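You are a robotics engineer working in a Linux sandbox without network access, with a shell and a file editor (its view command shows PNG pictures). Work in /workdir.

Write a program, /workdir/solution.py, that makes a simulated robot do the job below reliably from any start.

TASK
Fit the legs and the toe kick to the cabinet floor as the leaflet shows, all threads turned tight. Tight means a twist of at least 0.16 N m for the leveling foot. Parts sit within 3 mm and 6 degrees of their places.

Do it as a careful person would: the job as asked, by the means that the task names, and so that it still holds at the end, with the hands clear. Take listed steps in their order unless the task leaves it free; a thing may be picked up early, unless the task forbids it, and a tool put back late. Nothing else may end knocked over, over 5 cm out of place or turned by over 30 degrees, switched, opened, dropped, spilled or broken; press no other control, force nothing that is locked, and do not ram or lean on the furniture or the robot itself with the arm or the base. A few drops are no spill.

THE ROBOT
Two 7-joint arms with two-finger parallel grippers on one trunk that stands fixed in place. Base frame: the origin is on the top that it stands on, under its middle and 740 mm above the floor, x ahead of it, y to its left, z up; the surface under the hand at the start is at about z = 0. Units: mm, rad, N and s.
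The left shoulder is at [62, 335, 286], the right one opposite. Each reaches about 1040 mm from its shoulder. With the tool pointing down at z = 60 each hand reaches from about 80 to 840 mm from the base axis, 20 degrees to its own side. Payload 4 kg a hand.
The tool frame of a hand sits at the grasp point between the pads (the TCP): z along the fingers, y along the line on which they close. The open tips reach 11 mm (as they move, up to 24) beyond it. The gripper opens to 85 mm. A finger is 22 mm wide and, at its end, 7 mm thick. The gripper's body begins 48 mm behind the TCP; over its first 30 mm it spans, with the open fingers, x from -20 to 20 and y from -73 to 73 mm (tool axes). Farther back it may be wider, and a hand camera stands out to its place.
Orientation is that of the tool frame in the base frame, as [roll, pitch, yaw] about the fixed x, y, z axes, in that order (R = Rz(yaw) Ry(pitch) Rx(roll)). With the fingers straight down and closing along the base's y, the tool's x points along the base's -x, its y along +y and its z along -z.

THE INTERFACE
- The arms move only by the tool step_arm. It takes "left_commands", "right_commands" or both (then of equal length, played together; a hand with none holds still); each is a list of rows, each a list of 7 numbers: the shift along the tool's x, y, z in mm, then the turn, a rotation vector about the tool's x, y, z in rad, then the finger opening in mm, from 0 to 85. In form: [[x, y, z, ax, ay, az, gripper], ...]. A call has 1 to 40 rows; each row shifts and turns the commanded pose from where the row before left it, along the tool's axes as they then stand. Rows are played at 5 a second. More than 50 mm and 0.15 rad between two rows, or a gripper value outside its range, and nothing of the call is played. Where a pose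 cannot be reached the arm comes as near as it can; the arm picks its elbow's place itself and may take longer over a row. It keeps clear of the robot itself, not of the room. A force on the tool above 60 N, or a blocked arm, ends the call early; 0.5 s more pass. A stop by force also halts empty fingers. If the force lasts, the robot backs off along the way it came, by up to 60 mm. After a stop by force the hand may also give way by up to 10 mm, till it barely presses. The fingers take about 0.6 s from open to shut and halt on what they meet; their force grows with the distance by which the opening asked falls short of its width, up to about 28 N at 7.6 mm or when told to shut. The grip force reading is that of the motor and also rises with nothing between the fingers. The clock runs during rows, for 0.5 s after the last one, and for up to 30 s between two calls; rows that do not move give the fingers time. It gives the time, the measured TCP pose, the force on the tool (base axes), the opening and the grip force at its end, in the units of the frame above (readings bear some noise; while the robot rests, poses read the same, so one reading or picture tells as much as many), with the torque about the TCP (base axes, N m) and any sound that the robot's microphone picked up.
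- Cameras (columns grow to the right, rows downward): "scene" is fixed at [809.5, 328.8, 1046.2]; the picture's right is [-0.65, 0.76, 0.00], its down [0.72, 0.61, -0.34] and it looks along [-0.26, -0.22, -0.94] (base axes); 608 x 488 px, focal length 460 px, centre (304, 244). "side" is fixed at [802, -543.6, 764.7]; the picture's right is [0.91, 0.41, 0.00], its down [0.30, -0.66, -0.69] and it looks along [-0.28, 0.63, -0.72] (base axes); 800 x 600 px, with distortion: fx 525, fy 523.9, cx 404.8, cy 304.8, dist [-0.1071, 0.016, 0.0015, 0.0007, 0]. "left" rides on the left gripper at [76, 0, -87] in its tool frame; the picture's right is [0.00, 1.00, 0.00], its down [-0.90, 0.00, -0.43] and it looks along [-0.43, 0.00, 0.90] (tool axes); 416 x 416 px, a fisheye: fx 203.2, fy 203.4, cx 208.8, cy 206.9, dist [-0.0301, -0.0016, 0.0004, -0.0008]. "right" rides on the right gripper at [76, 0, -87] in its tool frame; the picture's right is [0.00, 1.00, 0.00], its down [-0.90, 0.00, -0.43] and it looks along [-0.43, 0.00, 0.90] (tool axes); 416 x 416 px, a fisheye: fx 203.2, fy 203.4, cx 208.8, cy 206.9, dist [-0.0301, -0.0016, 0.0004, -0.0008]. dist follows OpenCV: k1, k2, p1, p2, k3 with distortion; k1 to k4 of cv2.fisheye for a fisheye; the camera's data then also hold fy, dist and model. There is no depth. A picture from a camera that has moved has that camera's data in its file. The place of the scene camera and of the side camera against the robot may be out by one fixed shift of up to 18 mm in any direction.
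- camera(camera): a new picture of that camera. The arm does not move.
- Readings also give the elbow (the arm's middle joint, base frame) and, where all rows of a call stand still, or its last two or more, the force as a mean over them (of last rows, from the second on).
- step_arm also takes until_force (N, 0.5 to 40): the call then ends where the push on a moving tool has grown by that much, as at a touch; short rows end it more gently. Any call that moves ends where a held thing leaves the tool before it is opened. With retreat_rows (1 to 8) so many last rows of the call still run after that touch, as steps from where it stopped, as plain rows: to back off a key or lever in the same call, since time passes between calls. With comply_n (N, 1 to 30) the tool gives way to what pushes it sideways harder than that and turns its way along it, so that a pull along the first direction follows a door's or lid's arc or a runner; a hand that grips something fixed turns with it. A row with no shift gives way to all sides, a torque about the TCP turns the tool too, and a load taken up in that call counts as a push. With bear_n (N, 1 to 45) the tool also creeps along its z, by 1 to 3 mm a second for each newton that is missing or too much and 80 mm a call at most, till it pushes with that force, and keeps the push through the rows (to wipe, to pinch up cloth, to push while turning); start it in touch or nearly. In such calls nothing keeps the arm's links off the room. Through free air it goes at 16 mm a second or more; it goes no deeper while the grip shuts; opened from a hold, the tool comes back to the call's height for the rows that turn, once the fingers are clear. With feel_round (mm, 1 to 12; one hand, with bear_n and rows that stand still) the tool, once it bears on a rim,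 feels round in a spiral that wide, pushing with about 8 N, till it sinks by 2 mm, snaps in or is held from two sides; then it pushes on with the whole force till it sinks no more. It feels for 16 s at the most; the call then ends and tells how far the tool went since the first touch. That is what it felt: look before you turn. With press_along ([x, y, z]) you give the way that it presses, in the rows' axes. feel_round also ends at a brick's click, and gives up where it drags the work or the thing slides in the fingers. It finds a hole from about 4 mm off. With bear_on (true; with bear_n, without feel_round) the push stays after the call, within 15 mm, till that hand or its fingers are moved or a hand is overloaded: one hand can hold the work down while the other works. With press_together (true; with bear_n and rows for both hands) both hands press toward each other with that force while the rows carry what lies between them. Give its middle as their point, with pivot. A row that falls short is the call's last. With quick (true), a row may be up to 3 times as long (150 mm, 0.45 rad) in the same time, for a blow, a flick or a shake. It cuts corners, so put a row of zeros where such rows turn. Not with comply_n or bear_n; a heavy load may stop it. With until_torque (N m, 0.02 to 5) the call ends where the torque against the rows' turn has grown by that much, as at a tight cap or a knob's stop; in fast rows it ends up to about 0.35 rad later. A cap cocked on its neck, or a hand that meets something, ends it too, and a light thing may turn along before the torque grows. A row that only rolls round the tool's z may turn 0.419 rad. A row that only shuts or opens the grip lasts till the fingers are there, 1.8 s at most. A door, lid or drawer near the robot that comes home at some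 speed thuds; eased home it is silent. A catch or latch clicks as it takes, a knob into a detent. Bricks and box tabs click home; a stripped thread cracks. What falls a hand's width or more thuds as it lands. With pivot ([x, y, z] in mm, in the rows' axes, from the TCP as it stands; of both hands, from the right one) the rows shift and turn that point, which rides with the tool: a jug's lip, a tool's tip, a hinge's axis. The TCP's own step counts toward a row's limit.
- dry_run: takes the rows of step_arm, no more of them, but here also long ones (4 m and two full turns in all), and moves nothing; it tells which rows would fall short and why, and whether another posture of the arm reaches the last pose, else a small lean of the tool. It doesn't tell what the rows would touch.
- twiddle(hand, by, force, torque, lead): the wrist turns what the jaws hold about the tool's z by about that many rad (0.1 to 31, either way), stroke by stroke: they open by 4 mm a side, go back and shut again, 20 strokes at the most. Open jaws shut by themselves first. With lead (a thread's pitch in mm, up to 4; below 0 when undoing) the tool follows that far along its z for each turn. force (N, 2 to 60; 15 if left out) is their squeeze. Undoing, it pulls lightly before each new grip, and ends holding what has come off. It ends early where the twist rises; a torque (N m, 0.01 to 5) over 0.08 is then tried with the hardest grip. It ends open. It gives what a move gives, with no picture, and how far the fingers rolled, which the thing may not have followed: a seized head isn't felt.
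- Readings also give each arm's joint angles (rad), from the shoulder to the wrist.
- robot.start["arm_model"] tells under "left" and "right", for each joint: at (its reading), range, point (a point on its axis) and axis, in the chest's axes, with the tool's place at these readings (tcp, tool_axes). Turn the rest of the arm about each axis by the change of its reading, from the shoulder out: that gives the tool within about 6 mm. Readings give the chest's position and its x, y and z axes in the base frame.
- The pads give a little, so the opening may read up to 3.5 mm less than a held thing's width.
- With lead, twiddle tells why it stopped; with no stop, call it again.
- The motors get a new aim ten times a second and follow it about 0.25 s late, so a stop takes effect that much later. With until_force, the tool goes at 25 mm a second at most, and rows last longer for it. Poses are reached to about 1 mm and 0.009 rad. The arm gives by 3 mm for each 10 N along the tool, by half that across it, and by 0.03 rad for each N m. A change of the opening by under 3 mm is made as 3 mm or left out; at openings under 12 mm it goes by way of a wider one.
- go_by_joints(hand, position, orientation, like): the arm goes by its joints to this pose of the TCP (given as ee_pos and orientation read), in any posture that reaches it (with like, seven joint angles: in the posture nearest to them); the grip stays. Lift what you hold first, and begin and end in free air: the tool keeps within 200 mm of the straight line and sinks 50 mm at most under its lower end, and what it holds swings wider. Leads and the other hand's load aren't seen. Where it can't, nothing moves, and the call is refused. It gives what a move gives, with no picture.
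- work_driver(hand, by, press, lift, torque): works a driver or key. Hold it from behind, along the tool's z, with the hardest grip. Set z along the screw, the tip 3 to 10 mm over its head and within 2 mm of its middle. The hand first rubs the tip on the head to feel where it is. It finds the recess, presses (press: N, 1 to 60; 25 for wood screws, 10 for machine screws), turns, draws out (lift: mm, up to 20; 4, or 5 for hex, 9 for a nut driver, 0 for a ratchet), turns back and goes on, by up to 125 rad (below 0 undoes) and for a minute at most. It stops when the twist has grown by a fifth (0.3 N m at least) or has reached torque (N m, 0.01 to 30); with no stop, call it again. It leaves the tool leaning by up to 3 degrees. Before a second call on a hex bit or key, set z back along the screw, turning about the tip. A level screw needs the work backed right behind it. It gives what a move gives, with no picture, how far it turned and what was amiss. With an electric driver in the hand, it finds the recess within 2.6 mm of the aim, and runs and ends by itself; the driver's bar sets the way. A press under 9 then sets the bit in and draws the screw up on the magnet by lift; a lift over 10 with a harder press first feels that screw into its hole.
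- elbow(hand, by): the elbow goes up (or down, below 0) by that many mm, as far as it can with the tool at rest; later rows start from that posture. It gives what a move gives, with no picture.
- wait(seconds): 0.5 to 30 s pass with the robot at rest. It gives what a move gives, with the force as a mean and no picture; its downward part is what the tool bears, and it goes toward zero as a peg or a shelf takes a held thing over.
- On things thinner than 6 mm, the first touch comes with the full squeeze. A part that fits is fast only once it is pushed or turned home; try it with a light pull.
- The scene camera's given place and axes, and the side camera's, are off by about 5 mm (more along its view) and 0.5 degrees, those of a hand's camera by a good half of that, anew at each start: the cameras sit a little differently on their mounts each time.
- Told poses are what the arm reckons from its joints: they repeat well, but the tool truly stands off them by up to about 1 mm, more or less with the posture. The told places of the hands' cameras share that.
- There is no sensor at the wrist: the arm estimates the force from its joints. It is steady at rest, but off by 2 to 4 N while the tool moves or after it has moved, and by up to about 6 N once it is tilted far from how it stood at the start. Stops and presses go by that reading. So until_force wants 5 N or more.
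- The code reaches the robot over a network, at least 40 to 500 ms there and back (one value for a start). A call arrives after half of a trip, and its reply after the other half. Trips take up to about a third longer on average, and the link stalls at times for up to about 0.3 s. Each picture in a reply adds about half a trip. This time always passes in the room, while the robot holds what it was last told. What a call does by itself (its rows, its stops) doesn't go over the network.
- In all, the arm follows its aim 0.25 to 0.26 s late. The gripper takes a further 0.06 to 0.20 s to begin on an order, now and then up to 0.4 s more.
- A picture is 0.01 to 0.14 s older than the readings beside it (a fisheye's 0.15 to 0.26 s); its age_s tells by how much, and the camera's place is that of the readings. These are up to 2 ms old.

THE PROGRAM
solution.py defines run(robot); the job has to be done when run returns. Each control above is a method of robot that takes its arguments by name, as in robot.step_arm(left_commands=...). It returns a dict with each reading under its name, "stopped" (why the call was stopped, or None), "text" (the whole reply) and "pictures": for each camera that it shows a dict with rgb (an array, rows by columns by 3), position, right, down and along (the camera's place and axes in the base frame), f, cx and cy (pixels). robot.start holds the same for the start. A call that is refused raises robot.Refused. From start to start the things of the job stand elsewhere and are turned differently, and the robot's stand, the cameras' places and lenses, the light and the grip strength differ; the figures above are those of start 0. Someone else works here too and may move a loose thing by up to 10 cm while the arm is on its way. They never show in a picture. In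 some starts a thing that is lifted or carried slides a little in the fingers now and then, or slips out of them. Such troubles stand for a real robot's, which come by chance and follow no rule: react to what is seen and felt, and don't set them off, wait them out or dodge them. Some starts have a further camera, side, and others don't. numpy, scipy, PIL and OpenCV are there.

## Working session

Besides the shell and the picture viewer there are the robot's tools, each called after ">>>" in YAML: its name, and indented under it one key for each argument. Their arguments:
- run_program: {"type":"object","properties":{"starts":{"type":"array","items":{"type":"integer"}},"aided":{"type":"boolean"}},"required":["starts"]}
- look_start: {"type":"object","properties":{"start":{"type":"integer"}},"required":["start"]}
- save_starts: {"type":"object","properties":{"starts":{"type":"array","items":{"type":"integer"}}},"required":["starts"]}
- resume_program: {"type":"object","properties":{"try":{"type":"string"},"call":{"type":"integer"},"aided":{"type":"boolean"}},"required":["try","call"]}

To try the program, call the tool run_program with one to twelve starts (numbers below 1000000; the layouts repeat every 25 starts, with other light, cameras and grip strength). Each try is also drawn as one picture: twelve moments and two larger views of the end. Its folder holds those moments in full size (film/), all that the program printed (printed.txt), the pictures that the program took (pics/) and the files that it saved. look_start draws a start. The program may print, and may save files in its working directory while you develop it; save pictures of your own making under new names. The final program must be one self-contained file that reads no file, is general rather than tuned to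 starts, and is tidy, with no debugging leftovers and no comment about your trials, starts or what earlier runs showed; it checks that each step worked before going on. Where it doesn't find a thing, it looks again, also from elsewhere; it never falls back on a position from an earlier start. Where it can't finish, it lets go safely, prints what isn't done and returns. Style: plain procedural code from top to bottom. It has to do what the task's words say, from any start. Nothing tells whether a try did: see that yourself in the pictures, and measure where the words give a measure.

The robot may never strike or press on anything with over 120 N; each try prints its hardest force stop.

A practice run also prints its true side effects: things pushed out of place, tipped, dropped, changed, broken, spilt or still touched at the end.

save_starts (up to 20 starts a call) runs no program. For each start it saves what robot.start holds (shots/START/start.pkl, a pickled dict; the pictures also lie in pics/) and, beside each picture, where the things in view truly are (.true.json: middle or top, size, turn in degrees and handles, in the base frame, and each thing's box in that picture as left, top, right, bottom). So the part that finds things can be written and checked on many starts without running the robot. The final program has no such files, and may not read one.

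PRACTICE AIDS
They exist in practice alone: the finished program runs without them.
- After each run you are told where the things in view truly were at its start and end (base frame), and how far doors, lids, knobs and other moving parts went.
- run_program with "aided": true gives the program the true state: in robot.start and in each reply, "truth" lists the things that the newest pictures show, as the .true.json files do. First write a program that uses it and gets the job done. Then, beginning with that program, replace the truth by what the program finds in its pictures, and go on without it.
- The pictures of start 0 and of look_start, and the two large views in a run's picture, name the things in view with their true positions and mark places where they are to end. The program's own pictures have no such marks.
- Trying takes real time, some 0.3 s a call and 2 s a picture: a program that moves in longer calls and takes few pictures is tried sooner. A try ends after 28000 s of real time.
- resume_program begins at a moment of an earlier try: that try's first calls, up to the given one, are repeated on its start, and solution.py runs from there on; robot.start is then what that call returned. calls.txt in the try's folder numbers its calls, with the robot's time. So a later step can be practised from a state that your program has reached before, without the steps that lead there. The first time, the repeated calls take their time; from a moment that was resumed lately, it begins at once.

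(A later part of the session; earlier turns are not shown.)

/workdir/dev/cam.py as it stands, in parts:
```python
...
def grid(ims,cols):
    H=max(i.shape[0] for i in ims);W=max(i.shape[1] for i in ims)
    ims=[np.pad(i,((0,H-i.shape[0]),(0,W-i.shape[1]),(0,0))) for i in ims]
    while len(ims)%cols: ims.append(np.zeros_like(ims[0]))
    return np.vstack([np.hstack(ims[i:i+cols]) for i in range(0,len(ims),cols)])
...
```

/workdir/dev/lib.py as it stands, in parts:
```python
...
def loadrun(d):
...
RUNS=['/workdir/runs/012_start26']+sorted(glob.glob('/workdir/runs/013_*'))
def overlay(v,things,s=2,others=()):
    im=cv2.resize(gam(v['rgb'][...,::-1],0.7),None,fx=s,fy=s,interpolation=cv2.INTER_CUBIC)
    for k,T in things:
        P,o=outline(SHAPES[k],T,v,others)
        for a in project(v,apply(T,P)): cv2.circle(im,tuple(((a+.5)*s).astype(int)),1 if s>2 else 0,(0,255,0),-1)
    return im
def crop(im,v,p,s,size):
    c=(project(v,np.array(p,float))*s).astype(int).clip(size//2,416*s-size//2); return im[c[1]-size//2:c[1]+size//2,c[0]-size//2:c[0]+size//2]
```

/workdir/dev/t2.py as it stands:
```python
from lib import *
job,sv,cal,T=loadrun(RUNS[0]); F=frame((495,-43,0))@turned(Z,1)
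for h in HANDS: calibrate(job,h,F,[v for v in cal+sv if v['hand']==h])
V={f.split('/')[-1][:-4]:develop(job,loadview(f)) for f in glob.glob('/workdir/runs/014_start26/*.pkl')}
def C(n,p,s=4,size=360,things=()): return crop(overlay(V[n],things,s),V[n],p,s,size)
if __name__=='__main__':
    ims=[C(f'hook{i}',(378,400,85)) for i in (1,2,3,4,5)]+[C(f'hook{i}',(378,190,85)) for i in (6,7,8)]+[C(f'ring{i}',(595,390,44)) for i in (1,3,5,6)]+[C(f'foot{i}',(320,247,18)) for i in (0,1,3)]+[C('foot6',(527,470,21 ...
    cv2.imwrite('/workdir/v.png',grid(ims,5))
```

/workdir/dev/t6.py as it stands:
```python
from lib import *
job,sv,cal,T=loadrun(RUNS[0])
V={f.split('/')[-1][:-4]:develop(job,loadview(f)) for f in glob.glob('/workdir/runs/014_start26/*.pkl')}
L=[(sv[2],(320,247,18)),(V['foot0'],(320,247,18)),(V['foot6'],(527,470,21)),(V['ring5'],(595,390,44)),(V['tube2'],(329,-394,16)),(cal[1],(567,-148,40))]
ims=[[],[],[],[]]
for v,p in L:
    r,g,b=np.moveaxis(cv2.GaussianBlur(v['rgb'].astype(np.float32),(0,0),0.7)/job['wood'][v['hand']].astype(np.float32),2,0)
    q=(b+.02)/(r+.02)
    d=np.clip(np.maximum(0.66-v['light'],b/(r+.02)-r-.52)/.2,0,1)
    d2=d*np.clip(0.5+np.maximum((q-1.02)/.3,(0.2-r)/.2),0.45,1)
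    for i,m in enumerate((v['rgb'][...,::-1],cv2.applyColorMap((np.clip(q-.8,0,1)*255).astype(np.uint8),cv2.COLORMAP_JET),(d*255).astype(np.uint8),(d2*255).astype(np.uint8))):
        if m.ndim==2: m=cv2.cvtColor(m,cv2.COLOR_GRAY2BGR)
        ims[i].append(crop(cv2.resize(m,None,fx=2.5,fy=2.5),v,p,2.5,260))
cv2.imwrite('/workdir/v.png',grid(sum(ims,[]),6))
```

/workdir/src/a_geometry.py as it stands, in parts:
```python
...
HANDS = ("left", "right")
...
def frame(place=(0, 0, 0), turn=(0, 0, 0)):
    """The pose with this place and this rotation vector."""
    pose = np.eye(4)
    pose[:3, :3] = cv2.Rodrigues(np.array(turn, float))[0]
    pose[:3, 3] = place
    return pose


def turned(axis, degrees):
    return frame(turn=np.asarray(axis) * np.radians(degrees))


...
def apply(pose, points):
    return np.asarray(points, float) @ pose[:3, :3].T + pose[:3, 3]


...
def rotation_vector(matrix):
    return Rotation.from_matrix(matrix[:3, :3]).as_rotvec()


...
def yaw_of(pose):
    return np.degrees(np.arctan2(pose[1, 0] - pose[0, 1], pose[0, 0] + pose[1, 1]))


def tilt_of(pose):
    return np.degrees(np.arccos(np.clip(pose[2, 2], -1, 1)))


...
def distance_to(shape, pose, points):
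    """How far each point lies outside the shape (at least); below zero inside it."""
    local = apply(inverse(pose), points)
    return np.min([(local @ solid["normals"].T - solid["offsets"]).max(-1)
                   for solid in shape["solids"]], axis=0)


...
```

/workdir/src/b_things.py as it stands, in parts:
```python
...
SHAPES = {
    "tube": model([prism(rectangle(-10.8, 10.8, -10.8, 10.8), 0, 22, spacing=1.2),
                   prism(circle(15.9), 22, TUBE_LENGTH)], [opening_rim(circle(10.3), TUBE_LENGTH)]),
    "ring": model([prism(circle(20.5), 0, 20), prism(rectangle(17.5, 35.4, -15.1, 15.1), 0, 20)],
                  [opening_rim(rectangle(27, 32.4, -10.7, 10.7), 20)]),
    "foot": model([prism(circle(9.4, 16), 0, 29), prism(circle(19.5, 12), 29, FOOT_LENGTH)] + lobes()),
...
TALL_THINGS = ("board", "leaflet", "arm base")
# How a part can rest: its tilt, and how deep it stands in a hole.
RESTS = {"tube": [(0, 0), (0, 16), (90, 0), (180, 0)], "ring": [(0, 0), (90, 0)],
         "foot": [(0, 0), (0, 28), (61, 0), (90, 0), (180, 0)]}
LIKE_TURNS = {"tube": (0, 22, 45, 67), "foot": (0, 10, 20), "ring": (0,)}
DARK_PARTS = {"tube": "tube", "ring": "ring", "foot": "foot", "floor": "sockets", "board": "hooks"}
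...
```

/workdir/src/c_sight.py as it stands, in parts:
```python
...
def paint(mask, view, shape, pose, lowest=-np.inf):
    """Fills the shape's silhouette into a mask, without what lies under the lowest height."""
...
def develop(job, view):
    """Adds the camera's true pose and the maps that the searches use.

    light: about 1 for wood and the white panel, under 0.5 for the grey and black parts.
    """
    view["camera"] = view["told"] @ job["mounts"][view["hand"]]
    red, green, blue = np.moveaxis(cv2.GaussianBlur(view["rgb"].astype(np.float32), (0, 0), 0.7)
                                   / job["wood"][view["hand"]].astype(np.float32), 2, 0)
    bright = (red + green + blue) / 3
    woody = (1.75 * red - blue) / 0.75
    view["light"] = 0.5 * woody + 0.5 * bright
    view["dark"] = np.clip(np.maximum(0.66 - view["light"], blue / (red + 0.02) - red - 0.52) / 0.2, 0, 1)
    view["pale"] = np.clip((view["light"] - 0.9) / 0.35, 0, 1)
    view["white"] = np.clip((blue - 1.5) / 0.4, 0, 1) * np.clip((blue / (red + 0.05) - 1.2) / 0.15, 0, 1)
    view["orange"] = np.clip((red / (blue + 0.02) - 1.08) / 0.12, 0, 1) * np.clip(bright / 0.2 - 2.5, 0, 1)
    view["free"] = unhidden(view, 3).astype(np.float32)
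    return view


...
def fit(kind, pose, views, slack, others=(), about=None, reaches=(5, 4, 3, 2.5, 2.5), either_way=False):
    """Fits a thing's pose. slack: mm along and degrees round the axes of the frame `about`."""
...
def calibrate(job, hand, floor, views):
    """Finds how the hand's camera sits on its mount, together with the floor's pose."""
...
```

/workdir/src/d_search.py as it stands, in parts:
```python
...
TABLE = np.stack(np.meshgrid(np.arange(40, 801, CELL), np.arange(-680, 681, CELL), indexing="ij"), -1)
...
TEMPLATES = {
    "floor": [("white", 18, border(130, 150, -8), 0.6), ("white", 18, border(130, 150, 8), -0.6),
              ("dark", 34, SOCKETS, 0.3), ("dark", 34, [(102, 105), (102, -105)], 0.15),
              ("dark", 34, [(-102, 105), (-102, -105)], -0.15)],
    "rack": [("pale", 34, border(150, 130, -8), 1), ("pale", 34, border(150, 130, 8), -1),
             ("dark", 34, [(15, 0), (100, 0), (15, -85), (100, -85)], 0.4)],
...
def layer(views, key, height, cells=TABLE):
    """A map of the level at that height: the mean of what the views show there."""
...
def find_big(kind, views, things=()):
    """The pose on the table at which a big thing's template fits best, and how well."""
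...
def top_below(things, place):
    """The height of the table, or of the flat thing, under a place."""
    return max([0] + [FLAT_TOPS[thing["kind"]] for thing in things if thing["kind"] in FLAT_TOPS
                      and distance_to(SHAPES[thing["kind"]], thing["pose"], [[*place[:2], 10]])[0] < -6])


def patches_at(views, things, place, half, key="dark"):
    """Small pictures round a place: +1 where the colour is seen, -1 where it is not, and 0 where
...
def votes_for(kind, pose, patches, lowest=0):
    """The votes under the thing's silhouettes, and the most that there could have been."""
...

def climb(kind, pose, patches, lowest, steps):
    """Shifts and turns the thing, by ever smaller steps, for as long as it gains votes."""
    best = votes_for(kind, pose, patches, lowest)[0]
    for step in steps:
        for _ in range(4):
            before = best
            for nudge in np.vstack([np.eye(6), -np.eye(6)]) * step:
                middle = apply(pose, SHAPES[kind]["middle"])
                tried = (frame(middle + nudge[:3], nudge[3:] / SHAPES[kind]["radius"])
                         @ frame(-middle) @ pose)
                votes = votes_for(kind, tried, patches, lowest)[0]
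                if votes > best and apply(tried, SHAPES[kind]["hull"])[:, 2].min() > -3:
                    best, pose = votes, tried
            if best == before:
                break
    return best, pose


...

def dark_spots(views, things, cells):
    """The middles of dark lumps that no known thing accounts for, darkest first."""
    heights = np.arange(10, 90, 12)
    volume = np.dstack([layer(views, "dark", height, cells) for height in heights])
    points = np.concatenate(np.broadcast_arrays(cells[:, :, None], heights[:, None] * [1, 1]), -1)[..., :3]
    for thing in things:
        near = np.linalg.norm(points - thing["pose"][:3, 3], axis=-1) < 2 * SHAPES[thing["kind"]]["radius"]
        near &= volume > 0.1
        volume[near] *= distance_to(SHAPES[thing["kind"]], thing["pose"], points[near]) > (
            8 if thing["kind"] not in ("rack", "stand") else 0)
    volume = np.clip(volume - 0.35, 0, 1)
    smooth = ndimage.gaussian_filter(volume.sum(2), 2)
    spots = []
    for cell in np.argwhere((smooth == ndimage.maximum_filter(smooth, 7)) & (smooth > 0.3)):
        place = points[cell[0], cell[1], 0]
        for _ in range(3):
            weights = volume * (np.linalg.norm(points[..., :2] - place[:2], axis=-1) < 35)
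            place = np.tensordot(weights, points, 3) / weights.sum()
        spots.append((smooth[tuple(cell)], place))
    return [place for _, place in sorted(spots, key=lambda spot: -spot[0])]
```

View /workdir/v.png

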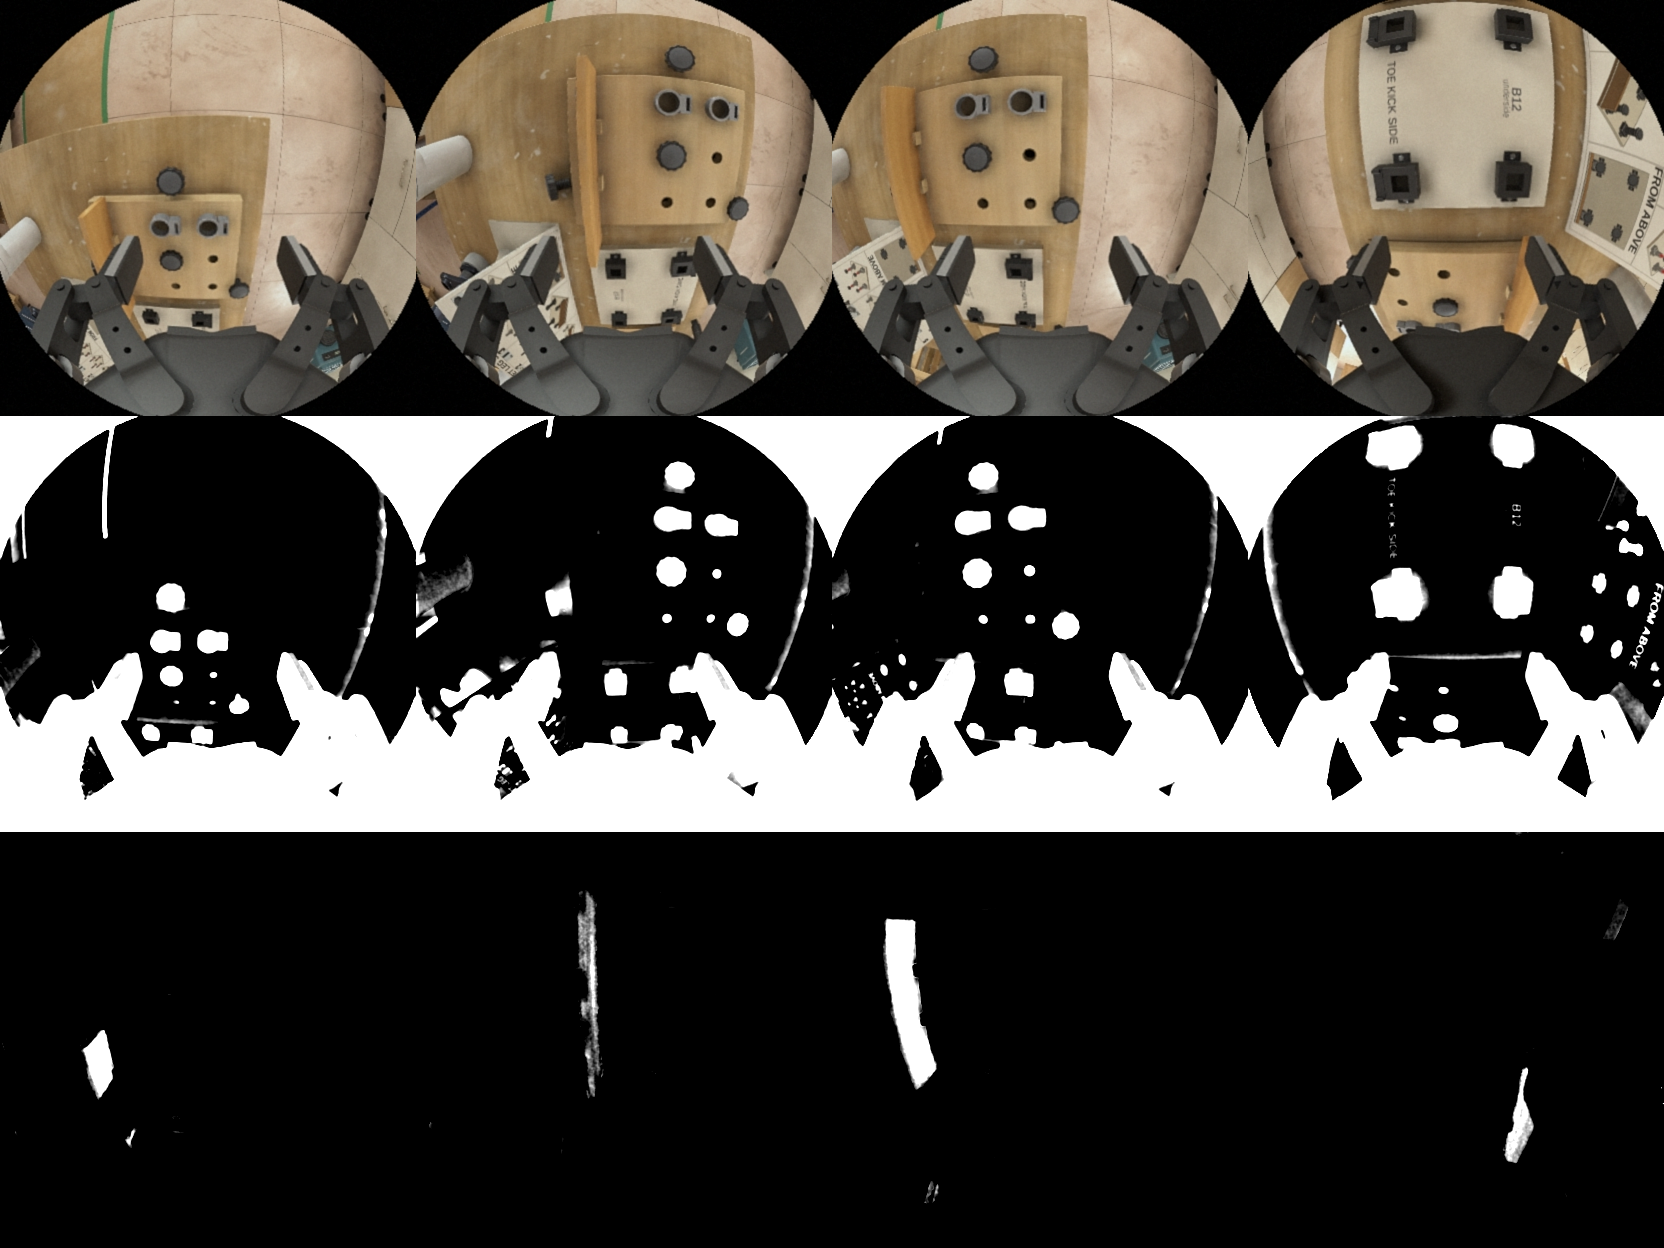

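```bash
cd /workdir/dev; sed -i 's/416\*s-size\/\/2)/int(416*s)-size\/\/2)/' lib.py; python3 t6.py && echo ok
```

```text
ok
```

View /workdir/v.png

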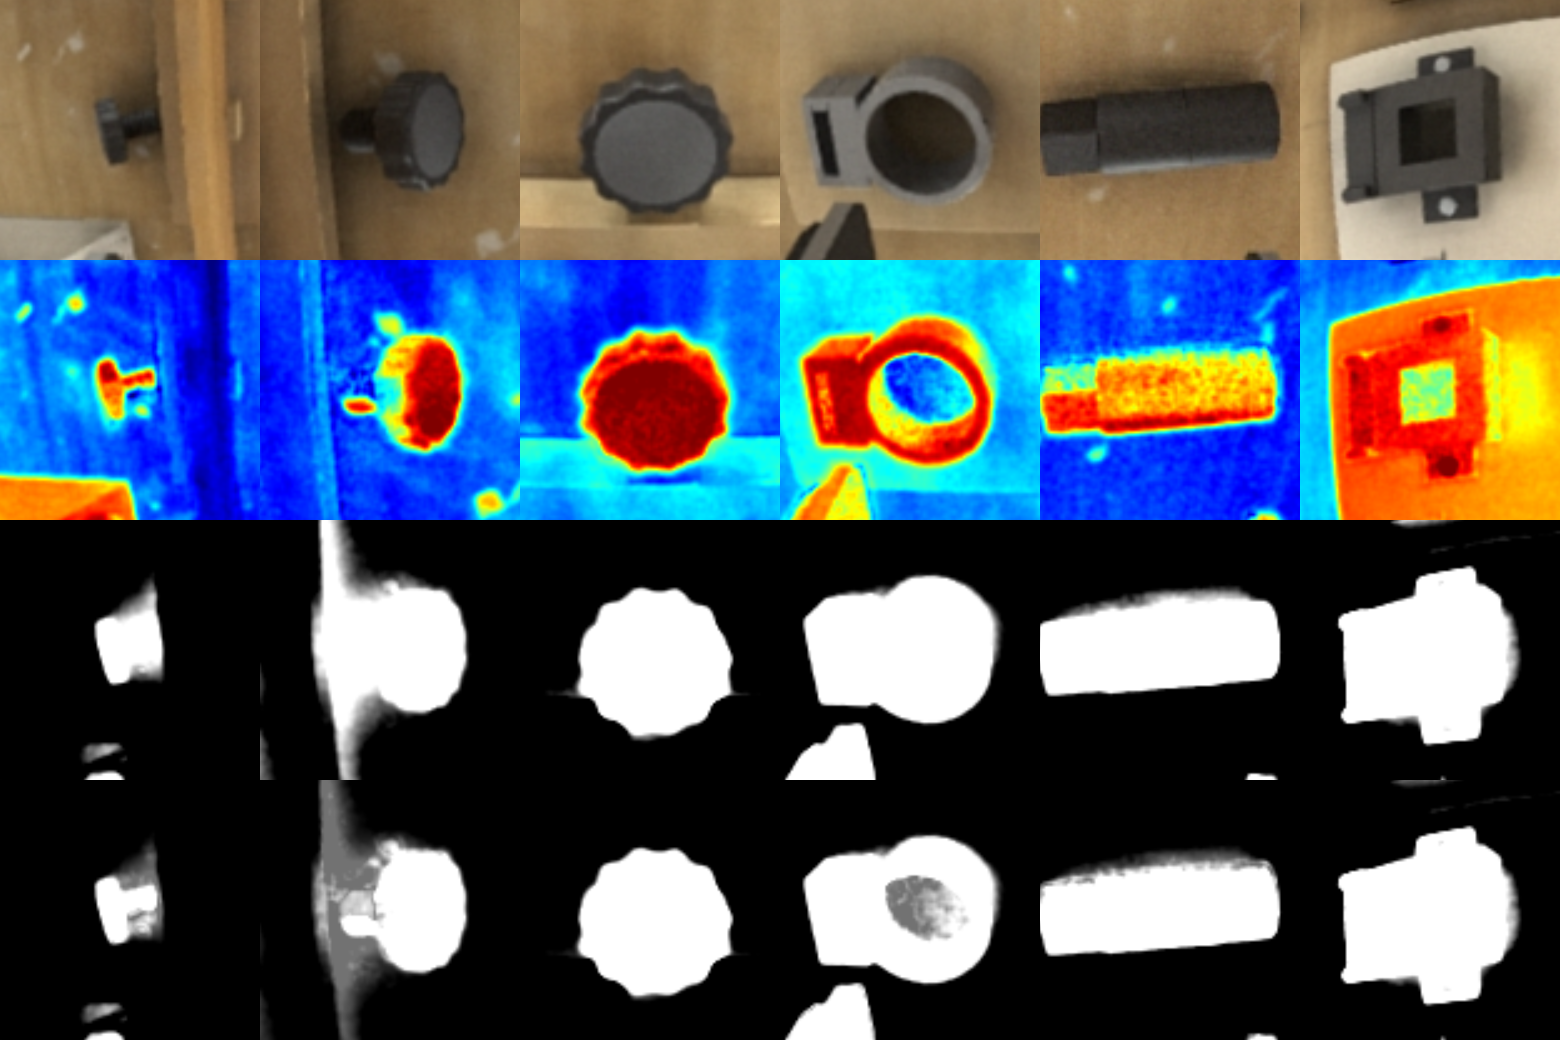

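```bash
cd /workdir; python3 - <<'E'
def sub(f,a,b):
    s=open(f).read(); assert s.count(a)==1,(f,a,s.count(a)); open(f,'w').write(s.replace(a,b))
sub('src/c_sight.py','''    view["dark"] = np.clip(np.maximum(0.66 - view["light"], blue / (red + 0.02) - red - 0.52) / 0.2, 0, 1)
''','''    grey = (blue + 0.02) / (red + 0.02)
    view["dark"] = (np.clip(np.maximum(0.66 - view["light"], grey - red - 0.54) / 0.2, 0, 1)
                    * np.clip(0.4 + np.maximum((grey - 1.03) / 0.3, (0.22 - red) / 0.15), 0.3, 1))
''')
s=open('src/d_search.py').read()
a=s.index('def climb('); b=s.index('def dark_spots(')
s=s[:a]+'''def climb(kind, pose, patches, lowest, steps, freedoms=(0, 1, 5)):
    """Shifts and turns the thing, by ever smaller steps, for as long as it gains votes."""
    best, nudges = votes_for(kind, pose, patches, lowest)[0], np.eye(6)[list(freedoms)]
    for step in steps:
        for _ in range(5):
            before = best
            for nudge in np.vstack([nudges, -nudges]) * step:
                middle = apply(pose, SHAPES[kind]["middle"])
                tried = (frame(middle + nudge[:3], nudge[3:] / SHAPES[kind]["radius"])
                         @ frame(-middle) @ pose)
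                votes = votes_for(kind, tried, patches, lowest)[0]
                if votes > best and apply(tried, SHAPES[kind]["hull"])[:, 2].min() > -3:
                    best, pose = votes, tried
            if best == before:
                break
    return best, pose


def resting(kind, place, top, heading, tilt):
    """The pose of a part that rests on a level, with its middle over the place."""
    shape = SHAPES[kind]
    pose = turned(Z, heading) @ turned(Y if kind == "board" else X, tilt) @ frame(-shape["middle"])
    return frame((*place[:2], top - apply(pose, shape["hull"])[:, 2].min())) @ pose


def refine(kind, pose, views, things, slack=3.0, reaches=(5, 4, 3, 2.5, 2.5)):
    """Fits a part to its edges, trying the turns about its axis that look alike from afar."""
    if kind == "board":
        return fit("hooks", pose, views, [slack, slack, slack / 3, slack / 6, slack / 3, slack / 2], things,
                   reaches=reaches)
    slack = [slack] * 3 + [2 * slack] * 2 + [4 * slack]
    pose, _ = fit(kind, pose, views, slack, things, reaches=reaches[:2])
    about = frame(apply(pose, SHAPES[kind]["middle"])) @ frame(turn=rotation_vector(pose))
    tries = [fit(kind, pose @ turned(Z, angle), views, slack, things, about, reaches[2:])
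             for angle in LIKE_TURNS[kind]]
    return max(tries, key=lambda tried: tried[1])


def identify(place, kinds, views, things):
    """The part that best explains the dark patch, or the board's orange one, at a place, or None."""
    patches = patches_at(views, things, place, *((230, "orange") if "board" in kinds else (75, "dark")))
    if len(patches) < 2:
        return None
    top, found = top_below(things, place), []
    for kind in kinds:
        for tilt, sunk, odds in RESTS[kind]:
            headings = range(0, 360, 15) if kind in ("ring", "board") or tilt % 180 else [0]
            poses = [resting(kind, place, top - sunk, heading, tilt) for heading in headings if top >= sunk]
            poses.sort(key=lambda pose: -votes_for(kind, pose, patches, top)[0])
            found += [(*climb(kind, pose, patches, top, (8, 4, 2)), kind, odds) for pose in poses[:3]]
    found.sort(key=lambda item: -item[0] * item[3])
    found = found[:5] + [(*climb(kind, pose, patches, top, (6, 3, 1.5), range(6)), kind, 0.75)
                         for _, pose, kind, _ in found[:2]]
    best, near = None, sorted(views, key=lambda view: np.linalg.norm(view["camera"][:3, 3] - place))[:8]
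    for votes, pose, kind, odds in found:
        if votes < max(0.7 * found[0][0], 150):
            continue
        pose, matched = refine(kind, pose, near, things)
        votes, known = votes_for(kind, pose, patches, top)
        merit = votes * (0.3 + matched) * odds
        if best is None or merit > best["merit"]:
            best = {"kind": kind, "pose": pose, "merit": merit, "matched": matched,
                    "purity": votes / max(known, 1)}
    return best


'''+s[b:]
a=s.index('def dark_spots(')
s=s[:a]+'''def lumps(views, things, cells, key="dark", radius=35):
    """The middles of lumps of a colour that no known thing accounts for, strongest first."""
    heights = np.arange(10, 115 if key == "orange" else 90, 12)
    volume = np.dstack([layer(views, key, height, cells) for height in heights])
    points = np.concatenate(np.broadcast_arrays(cells[:, :, None], heights[:, None] * [1, 1]), -1)[..., :3]
    for thing in things:
        near = np.linalg.norm(points - thing["pose"][:3, 3], axis=-1) < 2 * SHAPES[thing["kind"]]["radius"]
        near &= volume > 0.1
        volume[near] *= distance_to(SHAPES[thing["kind"]], thing["pose"], points[near]) > (
            8 if thing["kind"] not in ("rack", "stand") else 0)
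    volume = np.clip(volume - 0.35, 0, 1)
    smooth = ndimage.gaussian_filter(volume.sum(2), 2)
    spots = []
    for cell in np.argwhere((smooth == ndimage.maximum_filter(smooth, radius // 5)) & (smooth > 0.3)):
        place = points[cell[0], cell[1], 0]
        for _ in range(3):
            weights = volume * (np.linalg.norm(points[..., :2] - place[:2], axis=-1) < radius)
            place = np.tensordot(weights, points, 3) / weights.sum()
        spots.append((smooth[tuple(cell)], place))
    return [place for _, place in sorted(spots, key=lambda spot: -spot[0])]
'''
open('src/d_search.py','w').write(s)
sub('src/b_things.py','''# How a part can rest: its tilt, and how deep it stands in a hole.
RESTS = {"tube": [(0, 0), (0, 16), (90, 0), (180, 0)], "ring": [(0, 0), (90, 0)],
         "foot": [(0, 0), (0, 28), (61, 0), (90, 0), (180, 0)]}
''','''# How a part can rest: its tilt, how deep it stands in a hole, and the odds of that.
RESTS = {"tube": [(0, 0, 1), (0, 16, 1), (90, 0, 1), (180, 0, 0.8)], "ring": [(0, 0, 1), (90, 0, 0.8)],
         "foot": [(0, 0, 1), (0, 28, 1), (61, 0, 1), (90, 0, 1), (180, 0, 0.9)],
         "board": [(0, 0, 1), (90, 0, 0.9), (-80, 0, 0.9)]}
''')
E
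cd dev; cat > t4.py <<'E'
from lib import *
NM={'cabinet floor':'floor','foot rack':'rack','leg stand':'stand','cabinet leg leaflet':'leaflet','toe kick board':'board','leg tube':'tube','leveling foot':'foot','toe kick ring':'ring'}
def near(T,kind,p):
    o=min((o for o in T),key=lambda o:np.linalg.norm(np.array(o['centre'])-p)+(0 if NM[o['name']]==kind else 15)); return o
for d in [RUNS[int(a)] for a in sys.argv[1:]]:
    job,sv,cal,T=loadrun(d); t=time.time()
    F,q=find_big('floor',sv)
    for h in HANDS: calibrate(job,h,F,[v for v in cal+sv if v['hand']==h])
    for v in sv+cal: develop(job,v)
    things=[{'kind':'arm base','pose':frame((60,s*330,0))} for s in(1,-1)]
    s=d[-7:]
    for k in TEMPLATES:
        P,q=find_big(k,sv,things); o=[o for o in T if NM[o['name']]==k][0]
        s+=f" {k} {np.linalg.norm(P[:2,3]-o['centre'][:2]):.1f} q{q:.2f}"; things.append({'kind':k,'pose':P})
    print(s)
    for kinds,key,rad in ((('board',),'orange',200),(('tube','ring','foot'),'dark',35)):
      for p in lumps(sv,things,TABLE,key,rad):
        t=time.time(); b=identify(p,kinds,sv,things)
        if b is None: print('   none',p.round()); continue
        m=apply(b['pose'],SHAPES[b['kind']]['middle']); o=near(T,b['kind'],m); per=360 if b['kind'] in('ring','board') else 90
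        print('   ',b['kind'],'' if NM[o['name']]==b['kind'] else 'WRONG',np.array(o['centre'],int),(m-o['centre']).round(1),'t',round(tilt_of(b['pose'])),o['tilt'],'dy',round((yaw_of(b['pose'])+90-o['yaw']+per/2)%per-per/2),'m %.2f p %.2f'%(b['matched'],b['purity']),round(time.time()-t,1))
        if b['matched']>.3 and b['purity']>.4: things.append(b)
E
(python3 t4.py 0 1 > /tmp/a.txt &  python3 t4.py 4 5 > /tmp/b.txt; wait); cat /tmp/a.txt /tmp/b.txt
```

```text
start26 floor 0.7 q0.86 rack 2.1 q0.53 stand 1.1 q0.91 leaflet 2.2 q0.83
    board  [385 295  77] [ -5.4  -1.3 -27.2] t 2 0 dy -1 m 0.07 p 0.28 1.1
    board  [385 295  77] [ -5.4  -1.3 -27.2] t 2 0 dy -1 m 0.07 p 0.28 1.1
    foot  [527 470  21] [ 0.6  2.2 -0.4] t 1 0 dy 14 m 0.88 p 0.78 3.6
    tube  [ 649 -337   45] [ 0.9 -0.7  0.2] t 0 0 dy 1 m 0.82 p 0.58 1.8
    tube  [ 676 -230   45] [ 0.7 -0.8  0.8] t 0 0 dy 2 m 0.80 p 0.54 1.9
    tube  [ 465 -365   49] [ 0.9 -0.7 -0.4] t 0 0 dy -31 m 0.83 p 0.60 2.4
    foot  [661 210  26] [ 0.7  1.1 -0. ] t 3 4 dy -16 m 0.88 p 0.67 3.8
    tube  [ 329 -394   16] [ 0.1 -0.9 -1.4] t 91 90 dy 6 m 0.84 p 0.71 2.5
    foot  [515 305  27] [ 0.2  2.1 -0.2] t 2 0 dy 15 m 0.87 p 0.76 3.3
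    foot  [320 247  18] [-0.9  2.1 -0.6] t 61 62 dy 27 m 0.62 p 0.23 4.6
    ring  [513 390  44] [ 0.3  0.7 -5.1] t 8 0 dy 2 m 0.54 p 0.61 2.4
    ring  [598 390  44] [ 0.5  2.6 -3.2] t 5 0 dy -1 m 0.44 p 0.58 2.4
   none [ 568. -142.   65.]
   none [563.  69.  64.]
   none [422.  62.  64.]
   none [ 425. -147.   64.]
   none [ 272. -655.   50.]
   none [271. 655.  47.]
   none [267. -39.  72.]
   none [275.  32.  58.]
   none [279. 117.  59.]
start28 floor 1.1 q0.88 rack 97.9 q0.54 stand 1.3 q0.75 leaflet 2.2 q0.66
    board  [385 295  77] [ -9.4  -0.6 -28.5] t 6 0 dy 0 m 0.08 p 0.15 1.3
    board  [385 295  77] [ -9.4  -0.6 -28.5] t 6 0 dy 0 m 0.08 p 0.15 1.6
    tube  [ 355 -313   45] [ 0.3 -1.3  0.6] t 0 0 dy 0 m 0.72 p 0.53 1.9
    tube  [ 604 -487   45] [ 1.1 -1.1  0.3] t 0 0 dy 1 m 0.78 p 0.53 1.4
    tube  [ 653 -328   45] [ 0.5 -0.9  1.7] t 0 0 dy 1 m 0.76 p 0.46 2.0
    tube  [ 465 -365   49] [ 0.5 -1.   0.5] t 0 0 dy 4 m 0.73 p 0.52 2.3
    foot  [218 272  21] [-0.5  1.3 -0.5] t 0 0 dy -17 m 0.82 p 0.65 4.5
    ring  [597 390  44] [ 1.4  1.5 -2.9] t 4 0 dy -2 m 0.42 p 0.59 1.9
    foot  [515 305  27] [-0.1  2.4  0.3] t 5 0 dy 16 m 0.83 p 0.70 2.2
    foot  [600 305  27] [0.1 2.1 0.4] t 4 0 dy -15 m 0.81 p 0.65 2.7
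    ring  [512 390  44] [ 1.3  1.  -4.4] t 8 0 dy 1 m 0.44 p 0.58 2.7
    foot  [307 337  24] [-1.2  1.7 -0.9] t 89 90 dy -4 m 0.58 p 0.27 5.1
   none [ 588. -144.   64.]
   none [444.  63.  64.]
   none [585.  66.  63.]
   none [ 447. -146.   64.]
   none [ 274. -656.   50.]
   none [271. 653.  50.]
   none [268. -22.  72.]
   none [270. 134.  58.]
   none [274.  50.  58.]
start44 floor 1.2 q0.86 rack 1.5 q0.62 stand 0.6 q0.69 leaflet 2.3 q0.43
    board  [385 345  77] [ 1.3  1.5 -1.8] t 0 0 dy 0 m 0.62 p 0.13 1.3
    board  [385 345  77] [ 1.3  1.5 -1.8] t 0 0 dy 0 m 0.62 p 0.13 1.2
    foot  [508 564  21] [1.2 1.4 0.5] t 1 0 dy -45 m 0.92 p 0.68 3.5
    tube  [ 252 -237   45] [ 0.2 -0.3  1. ] t 0 0 dy 2 m 0.76 p 0.37 2.0
    tube  [ 655 -233   45] [ 0.  -0.2  1.3] t 0 0 dy -6 m 0.74 p 0.41 2.0
    tube  [ 277 -333   45] [-0.3 -0.5  1.5] t 0 0 dy 2 m 0.74 p 0.32 1.8
    foot  [689 380  24] [1.1 1.4 0.3] t 90 90 dy 4 m 0.92 p 0.64 3.9
    foot  [515 355  27] [1.4 1.3 0.3] t 2 0 dy 15 m 0.92 p 0.67 3.1
    tube  [ 465 -315   49] [ 0.2 -0.5  0.6] t 0 0 dy 23 m 0.69 p 0.36 1.9
    foot  [307 286  24] [1.2 0.8 0.1] t 90 90 dy 2 m 0.80 p 0.40 4.4
    ring  [598 440  44] [ 1.8  0.3 -3.3] t 8 0 dy 3 m 0.62 p 0.59 2.2
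    ring  [513 440  44] [ 1.4  0.3 -3.3] t 7 0 dy 3 m 0.62 p 0.58 2.4
   none [570. 122.  65.]
   none [570. -86.  64.]
   none [428. 123.  64.]
   none [429. -87.  64.]
   none [272. 658.  52.]
   none [ 273. -655.   47.]
   none [247.  61.  71.]
   none [253. 133.  58.]
   none [251. 215.  58.]
start46 floor 0.2 q0.83 rack 0.8 q0.62 stand 1.6 q0.62 leaflet 3.6 q0.42
    board  [385 295  77] [ -1.5   1.6 -18.1] t 2 0 dy 0 m 0.28 p 0.31 1.2
    board  [385 295  77] [ -1.5   1.6 -18.1] t 2 0 dy 0 m 0.28 p 0.31 1.3
    foot  [608 519  21] [-0.3 -0.8 -0.3] t 2 0 dy 13 m 0.85 p 0.67 4.0
    tube  [688  31  45] [ 1.1 -0.4  1.3] t 0 0 dy 12 m 0.59 p 0.42 2.0
    foot  [675 321  21] [-1.  -0.8  0.1] t 2 0 dy 15 m 0.83 p 0.55 3.7
    tube  [ 655 -119   45] [2.1 0.8 2.1] t 0 0 dy -4 m 0.63 p 0.31 2.1
    tube  [ 659 -274   45] [1.5 0.6 1.8] t 0 0 dy -6 m 0.67 p 0.24 2.4
    tube  [ 465 -365   49] [ 1.7 -0.1  1.6] t 0 0 dy 5 m 0.69 p 0.24 1.8
    foot  [515 305  27] [-0.9 -0.   0.1] t 2 0 dy 16 m 0.85 p 0.59 4.6
    foot  [600 305  27] [-0.9  0.   0.2] t 3 0 dy 17 m 0.85 p 0.57 3.1
    ring  [512 390  44] [ 0.4 -1.3 -4.3] t 6 0 dy 2 m 0.58 p 0.54 2.5
    ring  [597 390  44] [ 0.5 -0.1 -3.2] t 2 0 dy -1 m 0.53 p 0.50 2.3
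   none [551.  71.  65.]
   none [ 549. -136.   65.]
   none [409.  72.  64.]
   none [ 406. -134.   65.]
   none [ 272. -655.   49.]
   none [249. -45.  72.]
   none [257.  27.  58.]
   none [272. 657.  47.]
   none [257. 110.  57.]
```

```bash
cd /workdir; sed -i 's|(0.22 - red) / 0.15|(0.38 - red) / 0.2|' src/c_sight.py; cd dev; cat > t6.py <<'E'
from t2 import *
ims=[]
things=[{'kind':'rack','pose':frame((500,305,0))}]
P=patches_at(sv,things,np.array([390,295,77.]),230,'orange')
B=frame((390,295,34))
for p in P[:8]:
    im=cv2.cvtColor(((p['votes']+1)*127).astype(np.uint8),cv2.COLOR_GRAY2BGR); m=paint(np.zeros((80,80),np.uint8),p,SHAPES['board'],B); im[m>0,1]=160
    ims.append(cv2.resize(im,(200,200),interpolation=0))
for v in sv[:10]: ims.append(crop(overlay(v,[('hooks',B)],1),v,(390,295,77),1,200))
ims=ims[:16]
R=frame((590.5,390,34))
for n in ('ring0','ring1','ring2','ring3','ring4','ring5','ring6','ring7'):
    R2,m=refine('ring',R,[V[n]],things); print(n,R2[:3,3],tilt_of(R2),yaw_of(R2),m)
    ims.append(crop(overlay(V[n],[('ring',R2)],2),V[n],(598,390,44),2,200))
for v in sv[:8]: ims.append(crop(overlay(v,[('ring',R)],4),v,(598,390,44),4,200))
R2,m=refine('ring',R,[V[n] for n in ('ring1','ring3','ring5')],things); print(R2[:3,3],tilt_of(R2),yaw_of(R2),m)
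cv2.imwrite('/workdir/v.png',grid(ims,8))
E
python3 t6.py
```

```text
ring0 [590.29 391.17  36.37] 3.0973854786207737 0.8631317902553973 0.5700822
ring1 [591.07 392.68  34.34] 6.942207315657126 1.9327018591229197 0.39043862
ring2 [595.48 388.75  25.69] 3.5344719621771494 5.772429205032664 0.40632978
ring3 [589.96 391.26  34.08] 1.0105272543126296 0.9899459206880139 0.64137983
ring4 [589.9  391.52  35.02] 1.18934532443998 -0.48550961529149056 0.6679835
ring5 [591.29 392.39  32.76] 1.0578644443570173 0.5058050097006048 0.84328794
ring6 [589.28 391.45  32.96] 0.30749707679892807 0.0641100369745491 0.607053
ring7 [591.86 388.6   25.75] 6.165651467662106 3.842015850149194 0.55697936
[590.27 391.32  34.17] 1.2090999154971749 1.4388130813843507 0.5673293
```

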